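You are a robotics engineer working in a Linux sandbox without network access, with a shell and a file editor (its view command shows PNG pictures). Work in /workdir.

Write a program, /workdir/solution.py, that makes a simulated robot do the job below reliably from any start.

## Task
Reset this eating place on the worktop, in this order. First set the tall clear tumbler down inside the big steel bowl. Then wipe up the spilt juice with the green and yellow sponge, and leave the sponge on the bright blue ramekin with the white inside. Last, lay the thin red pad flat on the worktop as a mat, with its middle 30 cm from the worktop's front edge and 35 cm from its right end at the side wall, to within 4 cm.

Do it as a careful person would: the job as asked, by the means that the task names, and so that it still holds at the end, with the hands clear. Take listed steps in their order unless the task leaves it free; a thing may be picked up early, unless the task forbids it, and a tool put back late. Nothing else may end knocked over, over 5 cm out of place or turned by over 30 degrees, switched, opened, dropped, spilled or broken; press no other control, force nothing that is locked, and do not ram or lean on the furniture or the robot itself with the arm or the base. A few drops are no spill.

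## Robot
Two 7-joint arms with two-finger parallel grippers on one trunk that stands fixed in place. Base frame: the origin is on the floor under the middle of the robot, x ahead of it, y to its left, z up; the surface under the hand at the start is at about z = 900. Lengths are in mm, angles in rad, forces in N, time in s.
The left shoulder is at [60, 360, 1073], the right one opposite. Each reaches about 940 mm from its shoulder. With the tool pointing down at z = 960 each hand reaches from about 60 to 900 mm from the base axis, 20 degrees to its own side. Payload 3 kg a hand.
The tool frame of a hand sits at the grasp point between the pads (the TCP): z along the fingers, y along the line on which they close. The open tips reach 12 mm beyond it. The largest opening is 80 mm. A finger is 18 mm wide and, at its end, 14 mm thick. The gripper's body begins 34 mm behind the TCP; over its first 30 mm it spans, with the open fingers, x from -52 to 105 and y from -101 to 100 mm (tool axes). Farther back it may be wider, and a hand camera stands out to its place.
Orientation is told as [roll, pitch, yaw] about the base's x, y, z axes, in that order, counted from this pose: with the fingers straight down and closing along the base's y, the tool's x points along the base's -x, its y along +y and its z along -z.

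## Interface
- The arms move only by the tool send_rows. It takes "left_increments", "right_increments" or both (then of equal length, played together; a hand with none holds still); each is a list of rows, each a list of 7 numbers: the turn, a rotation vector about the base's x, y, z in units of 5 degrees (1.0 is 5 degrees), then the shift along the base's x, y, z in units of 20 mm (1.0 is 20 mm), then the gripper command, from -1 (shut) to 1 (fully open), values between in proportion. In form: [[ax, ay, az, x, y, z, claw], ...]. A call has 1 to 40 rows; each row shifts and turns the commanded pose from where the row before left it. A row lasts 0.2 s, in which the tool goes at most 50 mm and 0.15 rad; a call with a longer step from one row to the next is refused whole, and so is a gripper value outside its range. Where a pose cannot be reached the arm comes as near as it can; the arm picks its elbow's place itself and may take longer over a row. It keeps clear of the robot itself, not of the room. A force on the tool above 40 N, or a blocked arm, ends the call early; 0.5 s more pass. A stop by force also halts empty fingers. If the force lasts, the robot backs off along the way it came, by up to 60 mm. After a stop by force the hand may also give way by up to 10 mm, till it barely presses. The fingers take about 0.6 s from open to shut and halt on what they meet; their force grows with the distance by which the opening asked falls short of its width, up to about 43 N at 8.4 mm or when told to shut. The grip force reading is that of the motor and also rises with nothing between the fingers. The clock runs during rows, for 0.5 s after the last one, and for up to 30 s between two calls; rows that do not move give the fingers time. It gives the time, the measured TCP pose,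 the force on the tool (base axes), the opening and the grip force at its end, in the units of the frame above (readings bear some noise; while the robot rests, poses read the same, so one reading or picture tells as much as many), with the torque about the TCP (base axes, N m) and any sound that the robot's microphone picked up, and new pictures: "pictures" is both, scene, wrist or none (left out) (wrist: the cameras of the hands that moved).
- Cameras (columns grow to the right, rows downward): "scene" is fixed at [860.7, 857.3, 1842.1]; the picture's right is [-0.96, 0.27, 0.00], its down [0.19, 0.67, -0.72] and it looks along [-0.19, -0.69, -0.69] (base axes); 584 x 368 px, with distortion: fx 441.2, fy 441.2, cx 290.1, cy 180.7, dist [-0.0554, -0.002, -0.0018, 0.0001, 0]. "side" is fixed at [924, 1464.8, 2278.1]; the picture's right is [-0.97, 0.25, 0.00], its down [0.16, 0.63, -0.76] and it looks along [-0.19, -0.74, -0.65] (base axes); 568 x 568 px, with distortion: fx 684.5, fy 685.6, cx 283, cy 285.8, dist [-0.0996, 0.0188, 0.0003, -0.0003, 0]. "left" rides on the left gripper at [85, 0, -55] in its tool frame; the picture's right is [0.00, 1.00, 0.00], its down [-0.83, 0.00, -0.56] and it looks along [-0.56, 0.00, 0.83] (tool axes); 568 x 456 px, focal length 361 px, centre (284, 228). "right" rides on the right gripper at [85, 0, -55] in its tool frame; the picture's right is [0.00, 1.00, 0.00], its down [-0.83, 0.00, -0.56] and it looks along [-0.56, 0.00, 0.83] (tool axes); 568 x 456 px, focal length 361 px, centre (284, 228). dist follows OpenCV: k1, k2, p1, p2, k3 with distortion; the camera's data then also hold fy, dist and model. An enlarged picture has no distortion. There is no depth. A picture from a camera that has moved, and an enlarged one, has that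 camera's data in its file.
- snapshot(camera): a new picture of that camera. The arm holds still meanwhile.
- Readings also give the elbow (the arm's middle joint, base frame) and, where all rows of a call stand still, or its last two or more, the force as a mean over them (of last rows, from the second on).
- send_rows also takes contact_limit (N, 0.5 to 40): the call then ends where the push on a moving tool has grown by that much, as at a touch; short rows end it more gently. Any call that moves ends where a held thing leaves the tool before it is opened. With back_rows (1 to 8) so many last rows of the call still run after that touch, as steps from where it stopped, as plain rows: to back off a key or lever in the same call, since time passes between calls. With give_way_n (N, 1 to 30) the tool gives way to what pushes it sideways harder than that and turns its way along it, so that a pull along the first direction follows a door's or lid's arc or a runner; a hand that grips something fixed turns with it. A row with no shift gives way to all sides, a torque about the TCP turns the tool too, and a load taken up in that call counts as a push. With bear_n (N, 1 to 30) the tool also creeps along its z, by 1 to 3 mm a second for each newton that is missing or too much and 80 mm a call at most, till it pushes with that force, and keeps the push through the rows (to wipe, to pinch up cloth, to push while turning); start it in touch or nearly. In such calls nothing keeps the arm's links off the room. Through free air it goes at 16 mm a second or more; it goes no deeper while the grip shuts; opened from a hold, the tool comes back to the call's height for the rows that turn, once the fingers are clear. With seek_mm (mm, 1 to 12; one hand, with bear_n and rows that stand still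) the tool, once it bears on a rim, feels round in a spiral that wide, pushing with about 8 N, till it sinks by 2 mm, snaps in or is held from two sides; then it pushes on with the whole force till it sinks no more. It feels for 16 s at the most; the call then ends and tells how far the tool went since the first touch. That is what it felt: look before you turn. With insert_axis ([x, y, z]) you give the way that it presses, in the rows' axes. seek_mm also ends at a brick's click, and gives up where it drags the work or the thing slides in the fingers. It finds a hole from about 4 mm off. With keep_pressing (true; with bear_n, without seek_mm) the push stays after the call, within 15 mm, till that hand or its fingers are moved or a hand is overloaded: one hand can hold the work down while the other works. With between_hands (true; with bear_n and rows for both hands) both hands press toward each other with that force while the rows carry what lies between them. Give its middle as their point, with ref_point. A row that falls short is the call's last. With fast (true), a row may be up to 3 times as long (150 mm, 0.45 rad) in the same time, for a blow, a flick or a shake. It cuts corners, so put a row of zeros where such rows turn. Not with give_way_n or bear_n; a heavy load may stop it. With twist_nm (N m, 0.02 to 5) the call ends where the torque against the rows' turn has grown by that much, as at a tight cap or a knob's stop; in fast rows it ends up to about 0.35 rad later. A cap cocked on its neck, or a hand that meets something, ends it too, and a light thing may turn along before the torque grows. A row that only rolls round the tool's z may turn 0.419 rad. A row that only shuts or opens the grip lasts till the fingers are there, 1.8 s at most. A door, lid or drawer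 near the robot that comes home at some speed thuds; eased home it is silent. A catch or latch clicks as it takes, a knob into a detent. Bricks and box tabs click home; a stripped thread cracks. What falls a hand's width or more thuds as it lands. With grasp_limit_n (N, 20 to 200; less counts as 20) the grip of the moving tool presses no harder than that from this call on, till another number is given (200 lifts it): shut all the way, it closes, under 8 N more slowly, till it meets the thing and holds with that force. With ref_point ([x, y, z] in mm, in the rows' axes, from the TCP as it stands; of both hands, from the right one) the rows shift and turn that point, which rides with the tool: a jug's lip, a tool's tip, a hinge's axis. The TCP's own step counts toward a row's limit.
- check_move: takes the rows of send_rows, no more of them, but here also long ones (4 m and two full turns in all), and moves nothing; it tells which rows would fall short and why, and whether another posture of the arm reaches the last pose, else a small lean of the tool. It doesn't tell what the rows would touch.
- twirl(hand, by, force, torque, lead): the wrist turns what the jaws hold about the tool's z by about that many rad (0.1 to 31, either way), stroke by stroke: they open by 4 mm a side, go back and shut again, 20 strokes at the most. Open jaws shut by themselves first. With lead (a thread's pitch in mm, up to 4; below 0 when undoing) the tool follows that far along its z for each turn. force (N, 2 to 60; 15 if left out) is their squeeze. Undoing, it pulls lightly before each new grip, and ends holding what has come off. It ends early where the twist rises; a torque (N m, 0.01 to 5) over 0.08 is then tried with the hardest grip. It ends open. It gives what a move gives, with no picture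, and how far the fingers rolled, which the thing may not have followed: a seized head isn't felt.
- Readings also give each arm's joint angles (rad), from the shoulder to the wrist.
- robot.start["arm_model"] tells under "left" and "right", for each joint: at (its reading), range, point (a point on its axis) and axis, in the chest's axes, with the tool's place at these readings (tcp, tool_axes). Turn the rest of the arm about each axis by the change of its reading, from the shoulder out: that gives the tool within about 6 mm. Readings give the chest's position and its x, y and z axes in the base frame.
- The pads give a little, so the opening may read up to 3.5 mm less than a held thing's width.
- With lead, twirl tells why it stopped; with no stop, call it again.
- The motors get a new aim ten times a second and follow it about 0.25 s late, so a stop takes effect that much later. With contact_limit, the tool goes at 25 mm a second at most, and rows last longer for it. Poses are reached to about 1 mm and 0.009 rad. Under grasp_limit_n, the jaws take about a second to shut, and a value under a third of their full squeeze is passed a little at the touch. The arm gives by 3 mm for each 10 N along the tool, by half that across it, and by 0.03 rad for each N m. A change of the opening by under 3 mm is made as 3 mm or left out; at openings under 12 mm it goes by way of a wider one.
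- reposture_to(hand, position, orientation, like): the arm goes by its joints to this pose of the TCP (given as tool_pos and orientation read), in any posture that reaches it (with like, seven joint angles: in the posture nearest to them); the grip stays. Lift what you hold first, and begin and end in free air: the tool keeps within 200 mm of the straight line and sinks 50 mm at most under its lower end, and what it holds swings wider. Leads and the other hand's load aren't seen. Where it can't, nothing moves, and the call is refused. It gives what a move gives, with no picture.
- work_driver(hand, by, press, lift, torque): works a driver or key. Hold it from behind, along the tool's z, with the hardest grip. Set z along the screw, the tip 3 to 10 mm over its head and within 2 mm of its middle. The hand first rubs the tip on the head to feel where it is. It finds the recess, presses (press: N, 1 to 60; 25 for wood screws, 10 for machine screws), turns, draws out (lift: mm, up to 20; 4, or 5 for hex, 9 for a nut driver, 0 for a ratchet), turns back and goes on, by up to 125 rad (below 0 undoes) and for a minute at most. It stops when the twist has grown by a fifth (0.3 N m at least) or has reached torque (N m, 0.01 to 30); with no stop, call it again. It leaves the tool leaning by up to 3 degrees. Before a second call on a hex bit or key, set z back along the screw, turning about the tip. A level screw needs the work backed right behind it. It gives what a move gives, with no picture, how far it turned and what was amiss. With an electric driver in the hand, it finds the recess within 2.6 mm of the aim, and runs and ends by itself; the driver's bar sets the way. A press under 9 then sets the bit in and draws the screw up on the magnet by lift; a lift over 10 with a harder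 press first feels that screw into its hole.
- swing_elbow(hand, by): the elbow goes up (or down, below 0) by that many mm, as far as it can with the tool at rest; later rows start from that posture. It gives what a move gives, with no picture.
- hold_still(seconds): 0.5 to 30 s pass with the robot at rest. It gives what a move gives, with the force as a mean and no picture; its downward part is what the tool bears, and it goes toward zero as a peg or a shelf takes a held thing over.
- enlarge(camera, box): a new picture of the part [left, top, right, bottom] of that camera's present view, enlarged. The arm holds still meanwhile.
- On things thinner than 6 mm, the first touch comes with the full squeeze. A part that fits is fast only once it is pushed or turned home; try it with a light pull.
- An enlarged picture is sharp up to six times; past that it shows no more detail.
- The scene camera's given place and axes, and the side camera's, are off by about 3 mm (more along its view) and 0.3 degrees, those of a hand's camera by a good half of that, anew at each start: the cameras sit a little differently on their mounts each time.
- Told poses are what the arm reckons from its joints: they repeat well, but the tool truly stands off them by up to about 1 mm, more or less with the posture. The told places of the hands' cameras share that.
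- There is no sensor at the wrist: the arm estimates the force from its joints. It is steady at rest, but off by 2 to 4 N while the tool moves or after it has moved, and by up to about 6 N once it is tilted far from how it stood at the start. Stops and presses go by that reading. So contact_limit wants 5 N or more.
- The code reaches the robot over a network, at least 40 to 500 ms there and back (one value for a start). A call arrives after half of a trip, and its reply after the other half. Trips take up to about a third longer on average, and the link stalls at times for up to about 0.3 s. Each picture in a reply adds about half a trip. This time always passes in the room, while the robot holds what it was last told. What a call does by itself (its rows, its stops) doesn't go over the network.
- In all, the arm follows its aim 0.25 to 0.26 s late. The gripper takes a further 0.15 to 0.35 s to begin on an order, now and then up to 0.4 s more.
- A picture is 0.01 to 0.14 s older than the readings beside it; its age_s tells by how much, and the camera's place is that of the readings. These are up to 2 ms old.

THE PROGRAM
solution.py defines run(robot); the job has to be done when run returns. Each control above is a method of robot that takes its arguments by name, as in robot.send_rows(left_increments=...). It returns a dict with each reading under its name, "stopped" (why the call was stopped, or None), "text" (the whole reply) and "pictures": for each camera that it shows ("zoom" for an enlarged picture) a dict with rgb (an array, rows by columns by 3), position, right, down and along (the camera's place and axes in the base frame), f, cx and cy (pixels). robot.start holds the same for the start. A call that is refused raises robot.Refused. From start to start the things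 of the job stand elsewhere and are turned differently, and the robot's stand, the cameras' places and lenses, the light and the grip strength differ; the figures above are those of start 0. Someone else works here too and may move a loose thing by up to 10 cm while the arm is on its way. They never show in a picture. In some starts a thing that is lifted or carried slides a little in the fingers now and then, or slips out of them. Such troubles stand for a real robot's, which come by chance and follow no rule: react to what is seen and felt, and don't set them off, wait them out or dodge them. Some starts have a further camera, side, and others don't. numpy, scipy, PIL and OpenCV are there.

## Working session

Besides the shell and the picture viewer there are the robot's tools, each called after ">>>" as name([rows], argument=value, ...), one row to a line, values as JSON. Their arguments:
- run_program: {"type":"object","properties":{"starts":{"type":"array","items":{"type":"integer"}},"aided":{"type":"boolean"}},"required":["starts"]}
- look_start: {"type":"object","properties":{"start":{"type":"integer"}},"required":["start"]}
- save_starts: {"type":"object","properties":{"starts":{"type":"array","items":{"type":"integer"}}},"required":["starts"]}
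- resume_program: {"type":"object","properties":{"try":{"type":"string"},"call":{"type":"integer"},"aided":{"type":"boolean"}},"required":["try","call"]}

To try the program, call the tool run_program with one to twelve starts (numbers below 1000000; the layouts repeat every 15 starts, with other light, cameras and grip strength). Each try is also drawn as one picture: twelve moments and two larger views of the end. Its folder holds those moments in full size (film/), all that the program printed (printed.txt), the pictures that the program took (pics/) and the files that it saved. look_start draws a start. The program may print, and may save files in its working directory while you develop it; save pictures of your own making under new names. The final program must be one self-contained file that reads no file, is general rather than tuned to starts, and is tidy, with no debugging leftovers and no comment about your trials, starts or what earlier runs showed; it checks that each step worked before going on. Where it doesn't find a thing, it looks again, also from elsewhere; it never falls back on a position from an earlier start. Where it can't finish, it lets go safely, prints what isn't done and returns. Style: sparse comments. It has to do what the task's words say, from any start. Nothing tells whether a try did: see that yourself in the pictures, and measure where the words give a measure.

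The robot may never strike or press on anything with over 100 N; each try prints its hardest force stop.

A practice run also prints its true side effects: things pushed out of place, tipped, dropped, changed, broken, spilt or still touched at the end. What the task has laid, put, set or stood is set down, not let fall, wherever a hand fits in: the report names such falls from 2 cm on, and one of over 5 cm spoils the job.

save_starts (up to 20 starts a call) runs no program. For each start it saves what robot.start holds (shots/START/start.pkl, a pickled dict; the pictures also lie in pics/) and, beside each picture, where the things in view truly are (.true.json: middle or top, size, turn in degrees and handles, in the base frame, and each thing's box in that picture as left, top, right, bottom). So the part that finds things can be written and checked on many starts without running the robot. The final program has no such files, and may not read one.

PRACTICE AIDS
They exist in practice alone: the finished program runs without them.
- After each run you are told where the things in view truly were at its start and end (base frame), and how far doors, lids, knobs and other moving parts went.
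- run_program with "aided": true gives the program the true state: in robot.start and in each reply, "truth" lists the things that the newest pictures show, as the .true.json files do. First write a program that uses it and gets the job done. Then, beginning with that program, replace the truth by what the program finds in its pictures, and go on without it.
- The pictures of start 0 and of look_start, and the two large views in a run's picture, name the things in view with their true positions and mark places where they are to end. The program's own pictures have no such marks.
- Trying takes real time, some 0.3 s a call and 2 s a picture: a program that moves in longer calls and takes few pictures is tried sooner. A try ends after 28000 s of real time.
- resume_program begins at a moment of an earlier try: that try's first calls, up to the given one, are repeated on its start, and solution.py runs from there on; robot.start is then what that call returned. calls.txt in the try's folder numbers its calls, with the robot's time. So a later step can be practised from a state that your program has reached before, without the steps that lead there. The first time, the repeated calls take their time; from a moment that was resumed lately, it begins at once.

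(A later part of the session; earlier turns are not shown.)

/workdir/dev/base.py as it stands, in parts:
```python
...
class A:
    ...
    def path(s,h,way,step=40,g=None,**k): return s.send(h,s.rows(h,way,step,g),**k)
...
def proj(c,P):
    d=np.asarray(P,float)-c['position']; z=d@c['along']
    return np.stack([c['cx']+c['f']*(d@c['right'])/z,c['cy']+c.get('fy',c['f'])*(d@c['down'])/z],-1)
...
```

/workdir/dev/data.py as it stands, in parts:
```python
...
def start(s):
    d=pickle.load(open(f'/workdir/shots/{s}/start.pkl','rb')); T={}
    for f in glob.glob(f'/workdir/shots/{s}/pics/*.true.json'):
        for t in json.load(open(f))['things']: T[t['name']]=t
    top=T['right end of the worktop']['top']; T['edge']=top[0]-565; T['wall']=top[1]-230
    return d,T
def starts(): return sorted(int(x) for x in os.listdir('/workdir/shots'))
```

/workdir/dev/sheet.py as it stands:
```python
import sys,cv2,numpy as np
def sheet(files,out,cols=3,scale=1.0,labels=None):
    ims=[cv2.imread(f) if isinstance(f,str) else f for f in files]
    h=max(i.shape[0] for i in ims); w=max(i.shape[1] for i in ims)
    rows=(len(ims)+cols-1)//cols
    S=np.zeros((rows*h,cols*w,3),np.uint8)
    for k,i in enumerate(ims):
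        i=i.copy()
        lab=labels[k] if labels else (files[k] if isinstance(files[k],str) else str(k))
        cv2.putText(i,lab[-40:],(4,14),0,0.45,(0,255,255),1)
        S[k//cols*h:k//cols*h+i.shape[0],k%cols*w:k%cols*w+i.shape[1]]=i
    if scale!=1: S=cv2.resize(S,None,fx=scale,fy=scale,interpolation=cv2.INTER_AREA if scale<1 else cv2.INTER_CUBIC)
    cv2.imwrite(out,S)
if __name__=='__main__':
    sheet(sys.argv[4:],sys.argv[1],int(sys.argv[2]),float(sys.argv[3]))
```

>>> run_program(starts=[8], aided=true)

```text
start 8: the program ran to its end; ended at 84 s after 72 calls; force stops 1, the hardest at 40 N; side effects: sponge was laid on the spill, not wiped over it; picture: runs/005_start8/film.png
truly, at the start (base frame, mm): cut glass tumbler middle [811.0, -203.0, 959.0], turned -128.0 degrees; steel mixing bowl middle [530.0, 170.0, 953.0], turned -90.0 degrees; sponge middle [535.0, 6.0, 916.0]; ramekin middle [700.0, 20.0, 923.0], turned -90.0 degrees; scouring pad middle [484.0, -248.0, 905.0], turned 3.0 degrees; right end of the worktop top [965.0, -320.0, 900.0], turned -90.0 degrees; oil bottle cap middle [820.0, 285.0, 1113.0], turned -80.0 degrees; yellow egg separator middle [720.0, 138.0, 944.0], turned -115.0 degrees
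truly, at the end (base frame, mm): cut glass tumbler middle [811.0, -203.0, 959.0], turned -128.0 degrees; steel mixing bowl middle [542.0, 264.0, 953.0], turned -91.0 degrees; sponge middle [539.0, -49.0, 916.0]; ramekin middle [700.0, 20.0, 923.0], turned -90.0 degrees; scouring pad middle [489.0, -360.0, 905.0], turned 3.0 degrees; right end of the worktop top [965.0, -320.0, 900.0], turned -90.0 degrees; yellow egg separator middle [720.0, 138.0, 944.0], turned -115.0 degrees; clean floral bowl middle [730.0, 160.0, 928.0], turned -90.0 degrees; dial middle [940.0, 0.0, 948.0], turned to 0.0 degrees (shut 0.0, open 355.0); kitchen timer middle [940.0, 0.0, 917.0], turned -110.0 degrees; kitchen scale tare button middle [884.0, 135.0, 919.0], slid to -0.0 (shut 0.0, open 2.0); salt pot middle [700.0, 285.0, 920.0], turned -90.0 degrees
truly, parts that move: kitchen scale tare button slides from 0 (shut) to 2 (open) mm: -0 at the start, -0 to -0 on the way, -0 at the end; dial turns from 0 (shut) to 355 (open) degrees: 0 at the start, 0 to 0 on the way, 0 at the end
 at 40 N'}
    {'name': 'sponge', 'centre': [537.0, -49.0, 916.0], 'corners': [[584.0, -75.0, 929.0], [580.0, -15.0, 903.0], [490.0, -22.0, 903.0], [495.0, -82.0, 929.0]], 'top_z': 932.0}
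t=74.3 right [ 535.4    1.6 1006.1    0.    20.    89.9] F [-0.4, 0.9, -1.1] w 0.0 gf 20.4 q [0.534, 0.14, 0.066, 2.128, 0.428, 0.717, -1.271] el [165.0, -290.8, 1374.2]  {'stops so far': '1, the hardest at 40 N'}
    {'name': 'sponge', 'centre': [537.0, -49.0, 916.0], 'corners': [[584.0, -75.0, 929.0], [580.0, -15.0, 917.0], [490.0, -22.0, 903.0], [495.0, -82.0, 929.0]], 'top_z': 932.0}
    {'name': 'steel mixing bowl', 'centre': [542.0, 264.0, 953.0], 'yaw': -91.0, 'tilt': 0, 'foot_top_z': [900.0, 1006.0]}
t=76.1 right [ 536.   -49.1 1058.9   -0.2   20.    90.2] F [-0.2, 0.2, -0.4] w 49.7 gf 0.0 q [0.48, 0.002, 0.028, 2.154, 0.408, 0.857, -1.314] el [131.9, -320.0, 1388.9]  {'stops so far': '1, the hardest at 40 N'}
t=77.4 right [537.5 -52.6 955.1   0.2  20.   90. ] F [0.0, 0.1, -0.6] w 49.7 gf 0.0 q [0.476, 0.154, 0.052, 2.246, 0.513, 0.621, -1.445] el [173.0, -296.9, 1373.0]  {'stops so far': '1, the hardest at 40 N'}
t=79.5 right [538.3 -52.9 942.8   0.2  20.   90. ] F [-1.4, 0.2, 3.3] w 49.7 gf 0.1 q [0.471, 0.18, 0.058, 2.246, 0.529, 0.597, -1.464] el [180.0, -293.0, 1369.0] stopped in row 7 (right hand): the force on the tool changed by as much as was asked; the  {'stops so far': '1, the hardest at 40 N'}
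    {'name': 'sponge', 'centre': [538.0, -49.0, 916.0], 'corners': [[585.0, -75.0, 915.0], [580.0, -15.0, 917.0], [491.0, -22.0, 903.0], [495.0, -82.0, 903.0]], 'top_z': 932.0}
t=82.2 right [ 538.7 -103.7  944.     0.3   20.2   89.8] F [0.7, 0.7, 4.3] w 49.7 gf 0.1 q [0.412, 0.12, 0.031, 2.316, 0.555, 0.62, -1.569] el [168.9, -310.1, 1377.2]  {'stops so far': '1, the hardest at 40 N'}
    {'name': 'sponge', 'centre': [539.0, -81.0, 930.0], 'corners': [[587.0, -99.0, 917.0], [585.0, -60.0, 946.0], [492.0, -60.0, 941.0], [495.0, -104.0, 907.0]], 'top_z': 963.0}
t=83.7 right [ 537.6 -103.3 1001.2    0.2   20.    89.9] F [0.3, 0.5, 0.0] w 49.7 gf 0.1 q [0.407, 0.014, 0.024, 2.288, 0.473, 0.744, -1.475] el [139.1, -323.8, 1387.9]  {'stops so far': '1, the hardest at 40 N'}
    {'name': 'sponge', 'centre': [539.0, -49.0, 916.0], 'corners': [[585.0, -77.0, 929.0], [582.0, -17.0, 903.0], [493.0, -21.0, 903.0], [495.0, -80.0, 929.0]], 'top_z': 932.0}
    {'name': 'steel mixing bowl', 'centre': [542.0, 264.0, 953.0], 'yaw': -91.0, 'tilt': 0, 'foot_top_z': [900.0, 1006.0]}
```

>>> save_starts(starts=[20,21,22,23,24,25,26,27,28,29,30,31,32,33,34,35,36,37,38,39])

```text
shots/20: start.pkl, pics/000_scene.true.json, pics/000_right.true.json, pics/000_left.true.json, pics/000_side.true.json
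shots/21: start.pkl, pics/000_scene.true.json, pics/000_right.true.json, pics/000_left.true.json, pics/000_side.true.json
shots/22: start.pkl, pics/000_scene.true.json, pics/000_right.true.json, pics/000_left.true.json, pics/000_side.true.json
shots/23: start.pkl, pics/000_scene.true.json, pics/000_right.true.json, pics/000_left.true.json, pics/000_side.true.json
shots/24: start.pkl, pics/000_scene.true.json, pics/000_right.true.json, pics/000_left.true.json, pics/000_side.true.json
shots/25: start.pkl, pics/000_scene.true.json, pics/000_right.true.json, pics/000_left.true.json, pics/000_side.true.json
shots/26: start.pkl, pics/000_scene.true.json, pics/000_right.true.json, pics/000_left.true.json, pics/000_side.true.json
shots/27: start.pkl, pics/000_scene.true.json, pics/000_right.true.json, pics/000_left.true.json, pics/000_side.true.json
shots/28: start.pkl, pics/000_scene.true.json, pics/000_right.true.json, pics/000_left.true.json, pics/000_side.true.json
shots/29: start.pkl, pics/000_scene.true.json, pics/000_right.true.json, pics/000_left.true.json, pics/000_side.true.json
shots/30: start.pkl, pics/000_scene.true.json, pics/000_right.true.json, pics/000_left.true.json, pics/000_side.true.json
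shots/31: start.pkl, pics/000_scene.true.json, pics/000_right.true.json, pics/000_left.true.json, pics/000_side.true.json
shots/32: start.pkl, pics/000_scene.true.json, pics/000_right.true.json, pics/000_left.true.json, pics/000_side.true.json
shots/33: start.pkl, pics/000_scene.true.json, pics/000_right.true.json, pics/000_left.true.json, pics/000_side.true.json
shots/34: start.pkl, pics/000_scene.true.json, pics/000_right.true.json, pics/000_left.true.json, pics/000_side.true.json
shots/35: start.pkl, pics/000_scene.true.json, pics/000_right.true.json, pics/000_left.true.json, pics/000_side.true.json
shots/36: start.pkl, pics/000_scene.true.json, pics/000_right.true.json, pics/000_left.true.json, pics/000_side.true.json
shots/37: start.pkl, pics/000_scene.true.json, pics/000_right.true.json, pics/000_left.true.json, pics/000_side.true.json
shots/38: start.pkl, pics/000_scene.true.json, pics/000_right.true.json, pics/000_left.true.json, pics/000_side.true.json
shots/39: start.pkl, pics/000_scene.true.json, pics/000_right.true.json, pics/000_left.true.json, pics/000_side.true.json
```

```bash
cd /workdir; sed -e 's/ q \[.*el \[[^]]*\]//' runs/005_start8/printed.txt | cut -c1-220 | head -62
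```

```text
t=2.2 left [ 380.3  430.5 1329.7    0.1   -0.2   -0.1] F [0.7, -2.4, 0.7] w 79.9 gf 0.1  {}
t=3.2 right [ 450.2 -279.9 1329.6    0.     0.1    0. ] F [0.2, 1.5, -0.7] w 79.9 gf 0.1  {}
t=6.9 right [ 484.  -246.9  945.6    0.3   -0.3   90. ] F [0.3, 0.8, 1.0] w 49.9 gf 0.1  {}
t=9.2 right [ 483.8 -247.   920.6    0.2   -0.3   89.8] F [0.0, -0.7, 0.8] w 49.9 gf 0.1 stopped in row 8 (right hand): the force on the tool changed by as much as was asked; the  {}
t=10.4 right [ 484.2 -247.1  918.3   -0.    -0.1   89.9] F [0.8, 0.0, 4.4] w 49.9 gf 0.1  {}
    {'name': 'scouring pad', 'centre': [484.0, -248.0, 903.0], 'yaw': 3.0, 'tilt': 0, 'foot_top_z': [899.0, 908.0]}
t=13.5 right [ 484.7 -326.7  917.5   -0.    -0.1   89.8] F [2.1, 2.8, 9.0] w 49.9 gf 0.0  {}
    {'name': 'scouring pad', 'centre': [490.0, -310.0, 903.0], 'yaw': 3.0, 'tilt': 0, 'foot_top_z': [898.0, 907.0]}
t=14.6 right [ 483.6 -327.8  953.3    0.1   -0.2   89.8] F [-0.5, 0.6, 0.2] w 49.9 gf 0.1  {}
t=15.6 right [ 489.3 -309.7  945.4    0.1    0.1   90.2] F [-1.6, -0.2, -1.0] w 49.9 gf 0.1  {}
t=17.9 right [ 488.7 -309.3  920.8   -0.     0.1   90.1] F [1.2, 0.6, 0.7] w 49.9 gf 0.1 stopped in row 8 (right hand): the force on the tool changed by as much as was asked; the  {}
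t=19.1 right [ 489.6 -309.3  917.4   -0.    -0.    90.1] F [-0.7, -0.2, 11.0] w 49.9 gf 0.2  {}
    {'name': 'scouring pad', 'centre': [490.0, -310.0, 903.0], 'yaw': 2.0, 'tilt': 0, 'foot_top_z': [898.0, 907.0]}
t=20.7 right [ 507.  -309.   918.3   -0.    -0.    90.2] F [0.0, -0.7, 4.3] w 49.9 gf 0.1 stopped in row 4 (right hand): the force on the tool passed its limit at 40 N (the reading {'stops so far': '1, the hardest at 40 
    {'name': 'scouring pad', 'centre': [503.0, -310.0, 903.0], 'yaw': 3.0, 'tilt': 0, 'foot_top_z': [899.0, 908.0]}
t=21.8 right [ 507.5 -309.4  956.    -0.    -0.    90.2] F [1.1, 0.5, -0.6] w 49.9 gf 0.0  {'stops so far': '1, the hardest at 40 N'}
t=23.4 right [ 502.3 -309.9  946.3   -0.     0.1   90.1] F [0.5, 0.8, 0.2] w 0.0 gf 22.5  {'stops so far': '1, the hardest at 40 N'}
t=25.9 right [ 502.6 -309.6  919.7   -0.    -0.    90.1] F [0.6, 1.2, 1.9] w 0.0 gf 21.5 stopped in row 8 (right hand): the force on the tool changed by as much as was asked; the  {'stops so far': '1, the hardest at 40 N
t=27.2 right [ 502.7 -309.8  917.6   -0.    -0.    90.1] F [-1.9, 0.3, 8.6] w 0.0 gf 21.8  {'stops so far': '1, the hardest at 40 N'}
    {'name': 'scouring pad', 'centre': [504.0, -310.0, 903.0], 'yaw': 3.0, 'tilt': 0, 'foot_top_z': [898.0, 907.0]}
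t=30.1 right [ 423.3 -309.4  917.6    0.2    0.    90.2] F [2.3, 0.5, 11.6] w 0.0 gf 21.7  {'stops so far': '1, the hardest at 40 N'}
    {'name': 'scouring pad', 'centre': [445.0, -308.0, 903.0], 'yaw': 3.0, 'tilt': 0, 'foot_top_z': [898.0, 907.0]}
t=31.1 right [ 422.6 -310.4  953.6   -0.    -0.    90.2] F [-1.0, -0.3, -0.4] w 0.0 gf 22.0  {'stops so far': '1, the hardest at 40 N'}
t=35.2 right [ 438.5 -308.   946.    24.8   -0.3  179.8] F [-0.7, 0.0, 1.2] w 50.2 gf 0.1  {'stops so far': '1, the hardest at 40 N'}
t=37.3 right [ 438.5 -308.   923.4   24.7   -0.4  179.6] F [-0.3, 1.0, 0.0] w 50.2 gf 0.1 stopped in row 7 (right hand): the force on the tool changed by as much as was asked; the  {'stops so far': '1, the hardest at 40 
t=38.6 right [ 438.9 -307.5  920.8   24.9   -0.2  179.6] F [-1.6, -0.1, 7.0] w 50.2 gf 0.0  {'stops so far': '1, the hardest at 40 N'}
    {'name': 'scouring pad', 'centre': [445.0, -308.0, 903.0], 'yaw': 3.0, 'tilt': 0, 'foot_top_z': [898.0, 907.0]}
t=41.0 right [ 438.4 -367.4  920.3   25.1   -0.1  179.7] F [-0.4, 2.3, 8.8] w 50.2 gf 0.0  {'stops so far': '1, the hardest at 40 N'}
    {'name': 'scouring pad', 'centre': [447.0, -361.0, 903.0], 'yaw': 3.0, 'tilt': 0, 'foot_top_z': [898.0, 907.0]}
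t=42.2 right [ 438.7 -368.   958.1   24.9   -0.1  179.7] F [-1.2, 0.2, -0.2] w 50.2 gf 0.1  {'stops so far': '1, the hardest at 40 N'}
t=46.3 right [ 446.8 -360.5  944.9   -0.2    0.2   90.2] F [0.3, 0.8, 0.7] w 70.1 gf 0.1  {'stops so far': '1, the hardest at 40 N'}
t=48.6 right [ 446.6 -360.4  920.7   -0.1    0.2   90.4] F [0.4, 1.0, 1.1] w 70.1 gf 0.1 stopped in row 8 (right hand): the force on the tool changed by as much as was asked; the  {'stops so far': '1, the hardest at 40 N
t=49.8 right [ 447.2 -360.7  919.5   -0.     0.1   90.4] F [-0.1, 0.3, 3.2] w 70.1 gf 0.0  {'stops so far': '1, the hardest at 40 N'}
    {'name': 'scouring pad', 'centre': [446.0, -360.0, 903.0], 'yaw': 3.0, 'tilt': 0, 'foot_top_z': [899.0, 908.0]}
t=52.2 right [ 506.3 -360.1  918.5   -0.     0.1   90.3] F [-0.7, -1.0, 4.6] w 70.1 gf 0.0  {'stops so far': '1, the hardest at 40 N'}
    {'name': 'scouring pad', 'centre': [489.0, -360.0, 903.0], 'yaw': 3.0, 'tilt': 0, 'foot_top_z': [899.0, 908.0]}
t=53.3 right [ 506.9 -360.2  957.    -0.1    0.1   90.3] F [-0.5, 1.0, -0.2] w 70.1 gf 0.1  {'stops so far': '1, the hardest at 40 N'}
t=54.7 right [ 506.  -360.2 1107.9   -0.     0.1   90.3] F [0.5, -0.3, -0.7] w 70.1 gf 0.1  {'stops so far': '1, the hardest at 40 N'}
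t=57.6 right [ 535.3    6.1 1059.3    0.1   19.6   89.8] F [-0.3, 0.0, -1.2] w 30.2 gf 0.0  {'stops so far': '1, the hardest at 40 N'}
t=58.8 right [535.1   1.3 954.4   0.   20.1  89.9] F [0.1, 1.4, -0.5] w 30.2 gf 0.1  {'stops so far': '1, the hardest at 40 N'}
t=60.8 right [535.9   1.8 944.6   0.2  20.1  89.9] F [-0.7, 0.2, 2.2] w 30.2 gf 0.1 stopped in row 7 (right hand): the force on the tool changed by as much as was asked; the  {'stops so far': '1, the hardest at 40 N'}
    {'name': 'sponge', 'centre': [535.0, 6.0, 916.0], 'corners': [[581.0, -23.0, 916.0], [579.0, 37.0, 903.0], [489.0, 35.0, 903.0], [491.0, -26.0, 903.0]], 'top_z': 932.0}
t=63.6 right [535.7 -58.5 944.6   0.2  20.2  89.9] F [0.5, -0.4, 2.1] w 30.2 gf 0.5  {'stops so far': '1, the hardest at 40 N'}
    {'name': 'sponge', 'centre': [535.0, -30.0, 933.0], 'corners': [[582.0, -47.0, 914.0], [582.0, -14.0, 952.0], [489.0, -14.0, 950.0], [489.0, -47.0, 915.0]], 'top_z': 966.0}
t=65.1 right [ 535.5  -58.6 1003.3    0.1   20.    89.8] F [1.1, 0.6, -0.5] w 30.2 gf 0.0  {'stops so far': '1, the hardest at 40 N'}
    {'name': 'sponge', 'centre': [535.0, -34.0, 933.0], 'corners': [[582.0, -49.0, 951.0], [582.0, -19.0, 913.0], [489.0, -18.0, 914.0], [489.0, -49.0, 952.0]], 'top_z': 965.0}
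    {'name': 'steel mixing bowl', 'centre': [542.0, 264.0, 953.0], 'yaw': -91.0, 'tilt': 0, 'foot_top_z': [900.0, 1006.0]}
t=66.9 right [ 534.7  -33.6 1060.7   -0.1   20.1   90.3] F [0.4, -0.4, -1.9] w 0.0 gf 20.4  {'stops so far': '1, the hardest at 40 N'}
t=68.1 right [535.9 -39.1 959.    0.3  20.2  89.9] F [-0.9, -0.8, 8.9] w 0.0 gf 21.3  {'stops so far': '1, the hardest at 40 N'}
t=70.2 right [537.6 -39.6 950.4   0.8  20.5  89.9] F [-1.4, -2.2, 11.3] w 0.0 gf 20.8 stopped in row 7 (right hand): the force on the tool changed by as much as was asked; the  {'stops so far': '1, the hardest at 40 N'}
    {'name': 'sponge', 'centre': [536.0, -33.0, 924.0], 'corners': [[585.0, -47.0, 931.0], [585.0, -17.0, 922.0], [487.0, -17.0, 911.0], [487.0, -48.0, 911.0]], 'top_z': 959.0}
t=72.7 right [534.6   1.3 945.1   0.   20.   89.9] F [-0.3, -0.9, -1.3] w 0.0 gf 20.5  {'stops so far': '1, the hardest at 40 N'}
    {'name': 'sponge', 'centre': [537.0, -49.0, 916.0], 'corners': [[584.0, -75.0, 929.0], [580.0, -15.0, 903.0], [490.0, -22.0, 903.0], [495.0, -82.0, 929.0]], 'top_z': 932.0}
t=74.3 right [ 535.4    1.6 1006.1    0.    20.    89.9] F [-0.4, 0.9, -1.1] w 0.0 gf 20.4  {'stops so far': '1, the hardest at 40 N'}
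    {'name': 'sponge', 'centre': [537.0, -49.0, 916.0], 'corners': [[584.0, -75.0, 929.0], [580.0, -15.0, 917.0], [490.0, -22.0, 903.0], [495.0, -82.0, 929.0]], 'top_z': 932.0}
    {'name': 'steel mixing bowl', 'centre': [542.0, 264.0, 953.0], 'yaw': -91.0, 'tilt': 0, 'foot_top_z': [900.0, 1006.0]}
t=76.1 right [ 536.   -49.1 1058.9   -0.2   20.    90.2] F [-0.2, 0.2, -0.4] w 49.7 gf 0.0  {'stops so far': '1, the hardest at 40 N'}
t=77.4 right [537.5 -52.6 955.1   0.2  20.   90. ] F [0.0, 0.1, -0.6] w 49.7 gf 0.0  {'stops so far': '1, the hardest at 40 N'}
t=79.5 right [538.3 -52.9 942.8   0.2  20.   90. ] F [-1.4, 0.2, 3.3] w 49.7 gf 0.1 stopped in row 7 (right hand): the force on the tool changed by as much as was asked; the  {'stops so far': '1, the hardest at 40 N'}
    {'name': 'sponge', 'centre': [538.0, -49.0, 916.0], 'corners': [[585.0, -75.0, 915.0], [580.0, -15.0, 917.0], [491.0, -22.0, 903.0], [495.0, -82.0, 903.0]], 'top_z': 932.0}
t=82.2 right [ 538.7 -103.7  944.     0.3   20.2   89.8] F [0.7, 0.7, 4.3] w 49.7 gf 0.1  {'stops so far': '1, the hardest at 40 N'}
    {'name': 'sponge', 'centre': [539.0, -81.0, 930.0], 'corners': [[587.0, -99.0, 917.0], [585.0, -60.0, 946.0], [492.0, -60.0, 941.0], [495.0, -104.0, 907.0]], 'top_z': 963.0}
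```

```bash
cd /workdir; grep -o "force on the tool passed.*" runs/005_start8/calls.txt | head -2; python3 - <<'E'
import sys; sys.path.insert(0,'dev')
from base import *; from data import *
np.set_printoptions(suppress=True,precision=2,linewidth=200)
c=pickle.load(open('runs/004_start14/t1.pkl','rb')); print(c['truth']['cut glass tumbler']['centre'])
res={}
fing=[]
for s in starts():
    d,T=start(s)
    for cam in('right','left','scene'):
        c=d['pictures'][cam]; im=cv2.GaussianBlur(c['rgb'].astype(np.float32),(0,0),1)+10
        L=np.log(im); a=L[...,0]-L[...,1]; b=L[...,2]-L[...,1]; H,W=a.shape
        def at(P):
            uv=proj(c,np.atleast_2d(P)).round().astype(int); ok=(uv[:,0]>2)&(uv[:,0]<W-2)&(uv[:,1]>2)&(uv[:,1]<H-2); uv=uv[ok]
            return np.stack([a[uv[:,1],uv[:,0]],b[uv[:,1],uv[:,0]],L[uv[:,1],uv[:,0],1]],1)
        X,Y=np.meshgrid(np.arange(520,1000,10.),np.arange(-500,500,10.)); w=np.median(at(np.stack([X.ravel(),Y.ravel(),X.ravel()*0+900],1)),0)
        res.setdefault((cam,'white'),[]).append(w)
        r=np.array(T['ramekin']['centre']); u=(c['position']-r)[:2]; u/=np.linalg.norm(u)
        for n,P in(('pad',T['scouring pad']['centre'][:2]+[909]),('green',T['sponge']['centre'][:2]+[932]),('spill',[T['edge']+210,T['wall']+368,900]),('blue',r+[*(43*u),0]),('wall',[800,T['wall'],950])):
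            v=at(P)
            if len(v): res.setdefault((cam,n),[]).append(v[0]-w)
    g=d['pictures']['right']['rgb'].astype(float).mean(2)
for k,v in sorted(res.items()):
    v=np.array(v); print(k,len(v),'p5',np.percentile(v,5,0),'med',np.median(v,0),'p95',np.percentile(v,95,0))
print([ (s,list(start(s)[0]['pictures'])) for s in starts() if len(start(s)[0]['pictures'])!=4], {start(s)[0]['pictures']['right']['f'] for s in starts()})
from sheet import sheet
ims=[]
for s in(1,5,22,27,31,38):
    d,T=start(s); c=d['pictures']['right']; im=cv2.GaussianBlur(c['rgb'].astype(np.float32),(0,0),1)+10
    L=np.log(im); a=L[...,0]-L[...,1]; b=L[...,2]-L[...,1]
    a-=np.median(a); b-=np.median(b)
    ims.append(np.clip(128+400*np.dstack([b,0*a,a]),0,255).astype(np.uint8))
sheet(ims,'dev/a.png',3)
E
```

```text
[959.0, -193.0, 959.0]
('left', 'blue') 40 p5 [-0.47  0.46 -1.12] med [-0.36  0.53 -1.02] p95 [-0.24  0.59 -0.96]
('left', 'green') 36 p5 [-0.54 -0.28 -1.06] med [-0.52 -0.26 -0.64] p95 [-0.49 -0.24 -0.52]
('left', 'pad') 1 p5 [ 0.64  0.08 -1.02] med [ 0.64  0.08 -1.02] p95 [ 0.64  0.08 -1.02]
('left', 'spill') 25 p5 [ 0.18 -0.25 -0.33] med [ 0.19 -0.24 -0.25] p95 [ 0.2  -0.24 -0.2 ]
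('left', 'white') 40 p5 [ 0.01 -0.18  5.01] med [ 0.06 -0.13  5.12] p95 [ 0.12 -0.1   5.23]
('right', 'blue') 39 p5 [-0.41  0.45 -1.36] med [-0.36  0.49 -1.23] p95 [-0.32  0.52 -1.14]
('right', 'green') 28 p5 [-0.54 -0.27 -1.06] med [-0.51 -0.24 -0.59] p95 [-0.47 -0.21 -0.49]
('right', 'pad') 35 p5 [ 0.84  0.03 -1.85] med [ 0.94  0.07 -1.36] p95 [ 0.98  0.09 -1.19]
('right', 'spill') 40 p5 [ 0.17 -0.24 -0.26] med [ 0.18 -0.23 -0.22] p95 [ 0.18 -0.22 -0.19]
('right', 'wall') 40 p5 [-0.01  0.01 -0.5 ] med [-0.01  0.01 -0.03] p95 [0.   0.03 0.03]
('right', 'white') 40 p5 [ 0.04 -0.18  5.01] med [ 0.07 -0.15  5.08] p95 [ 0.12 -0.12  5.22]
('scene', 'blue') 40 p5 [-0.5  -0.32 -1.03] med [-0.32  0.53 -0.84] p95 [-0.02  0.65 -0.15]
('scene', 'green') 40 p5 [-0.52 -0.25 -0.89] med [-0.45 -0.21 -0.62] p95 [-0.04  0.08 -0.49]
('scene', 'pad') 40 p5 [ 0.6   0.06 -1.42] med [ 0.71  0.08 -1.15] p95 [ 0.84  0.1  -0.99]
('scene', 'spill') 40 p5 [ 0.16 -0.25 -0.29] med [ 0.18 -0.24 -0.26] p95 [ 0.19 -0.23 -0.23]
('scene', 'wall') 40 p5 [-0.01  0.01 -0.1 ] med [-0.    0.02 -0.05] p95 [ 0.    0.02 -0.  ]
('scene', 'white') 40 p5 [ 0.03 -0.18  5.08] med [ 0.07 -0.15  5.18] p95 [ 0.11 -0.11  5.32]
[] {360.9}
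```

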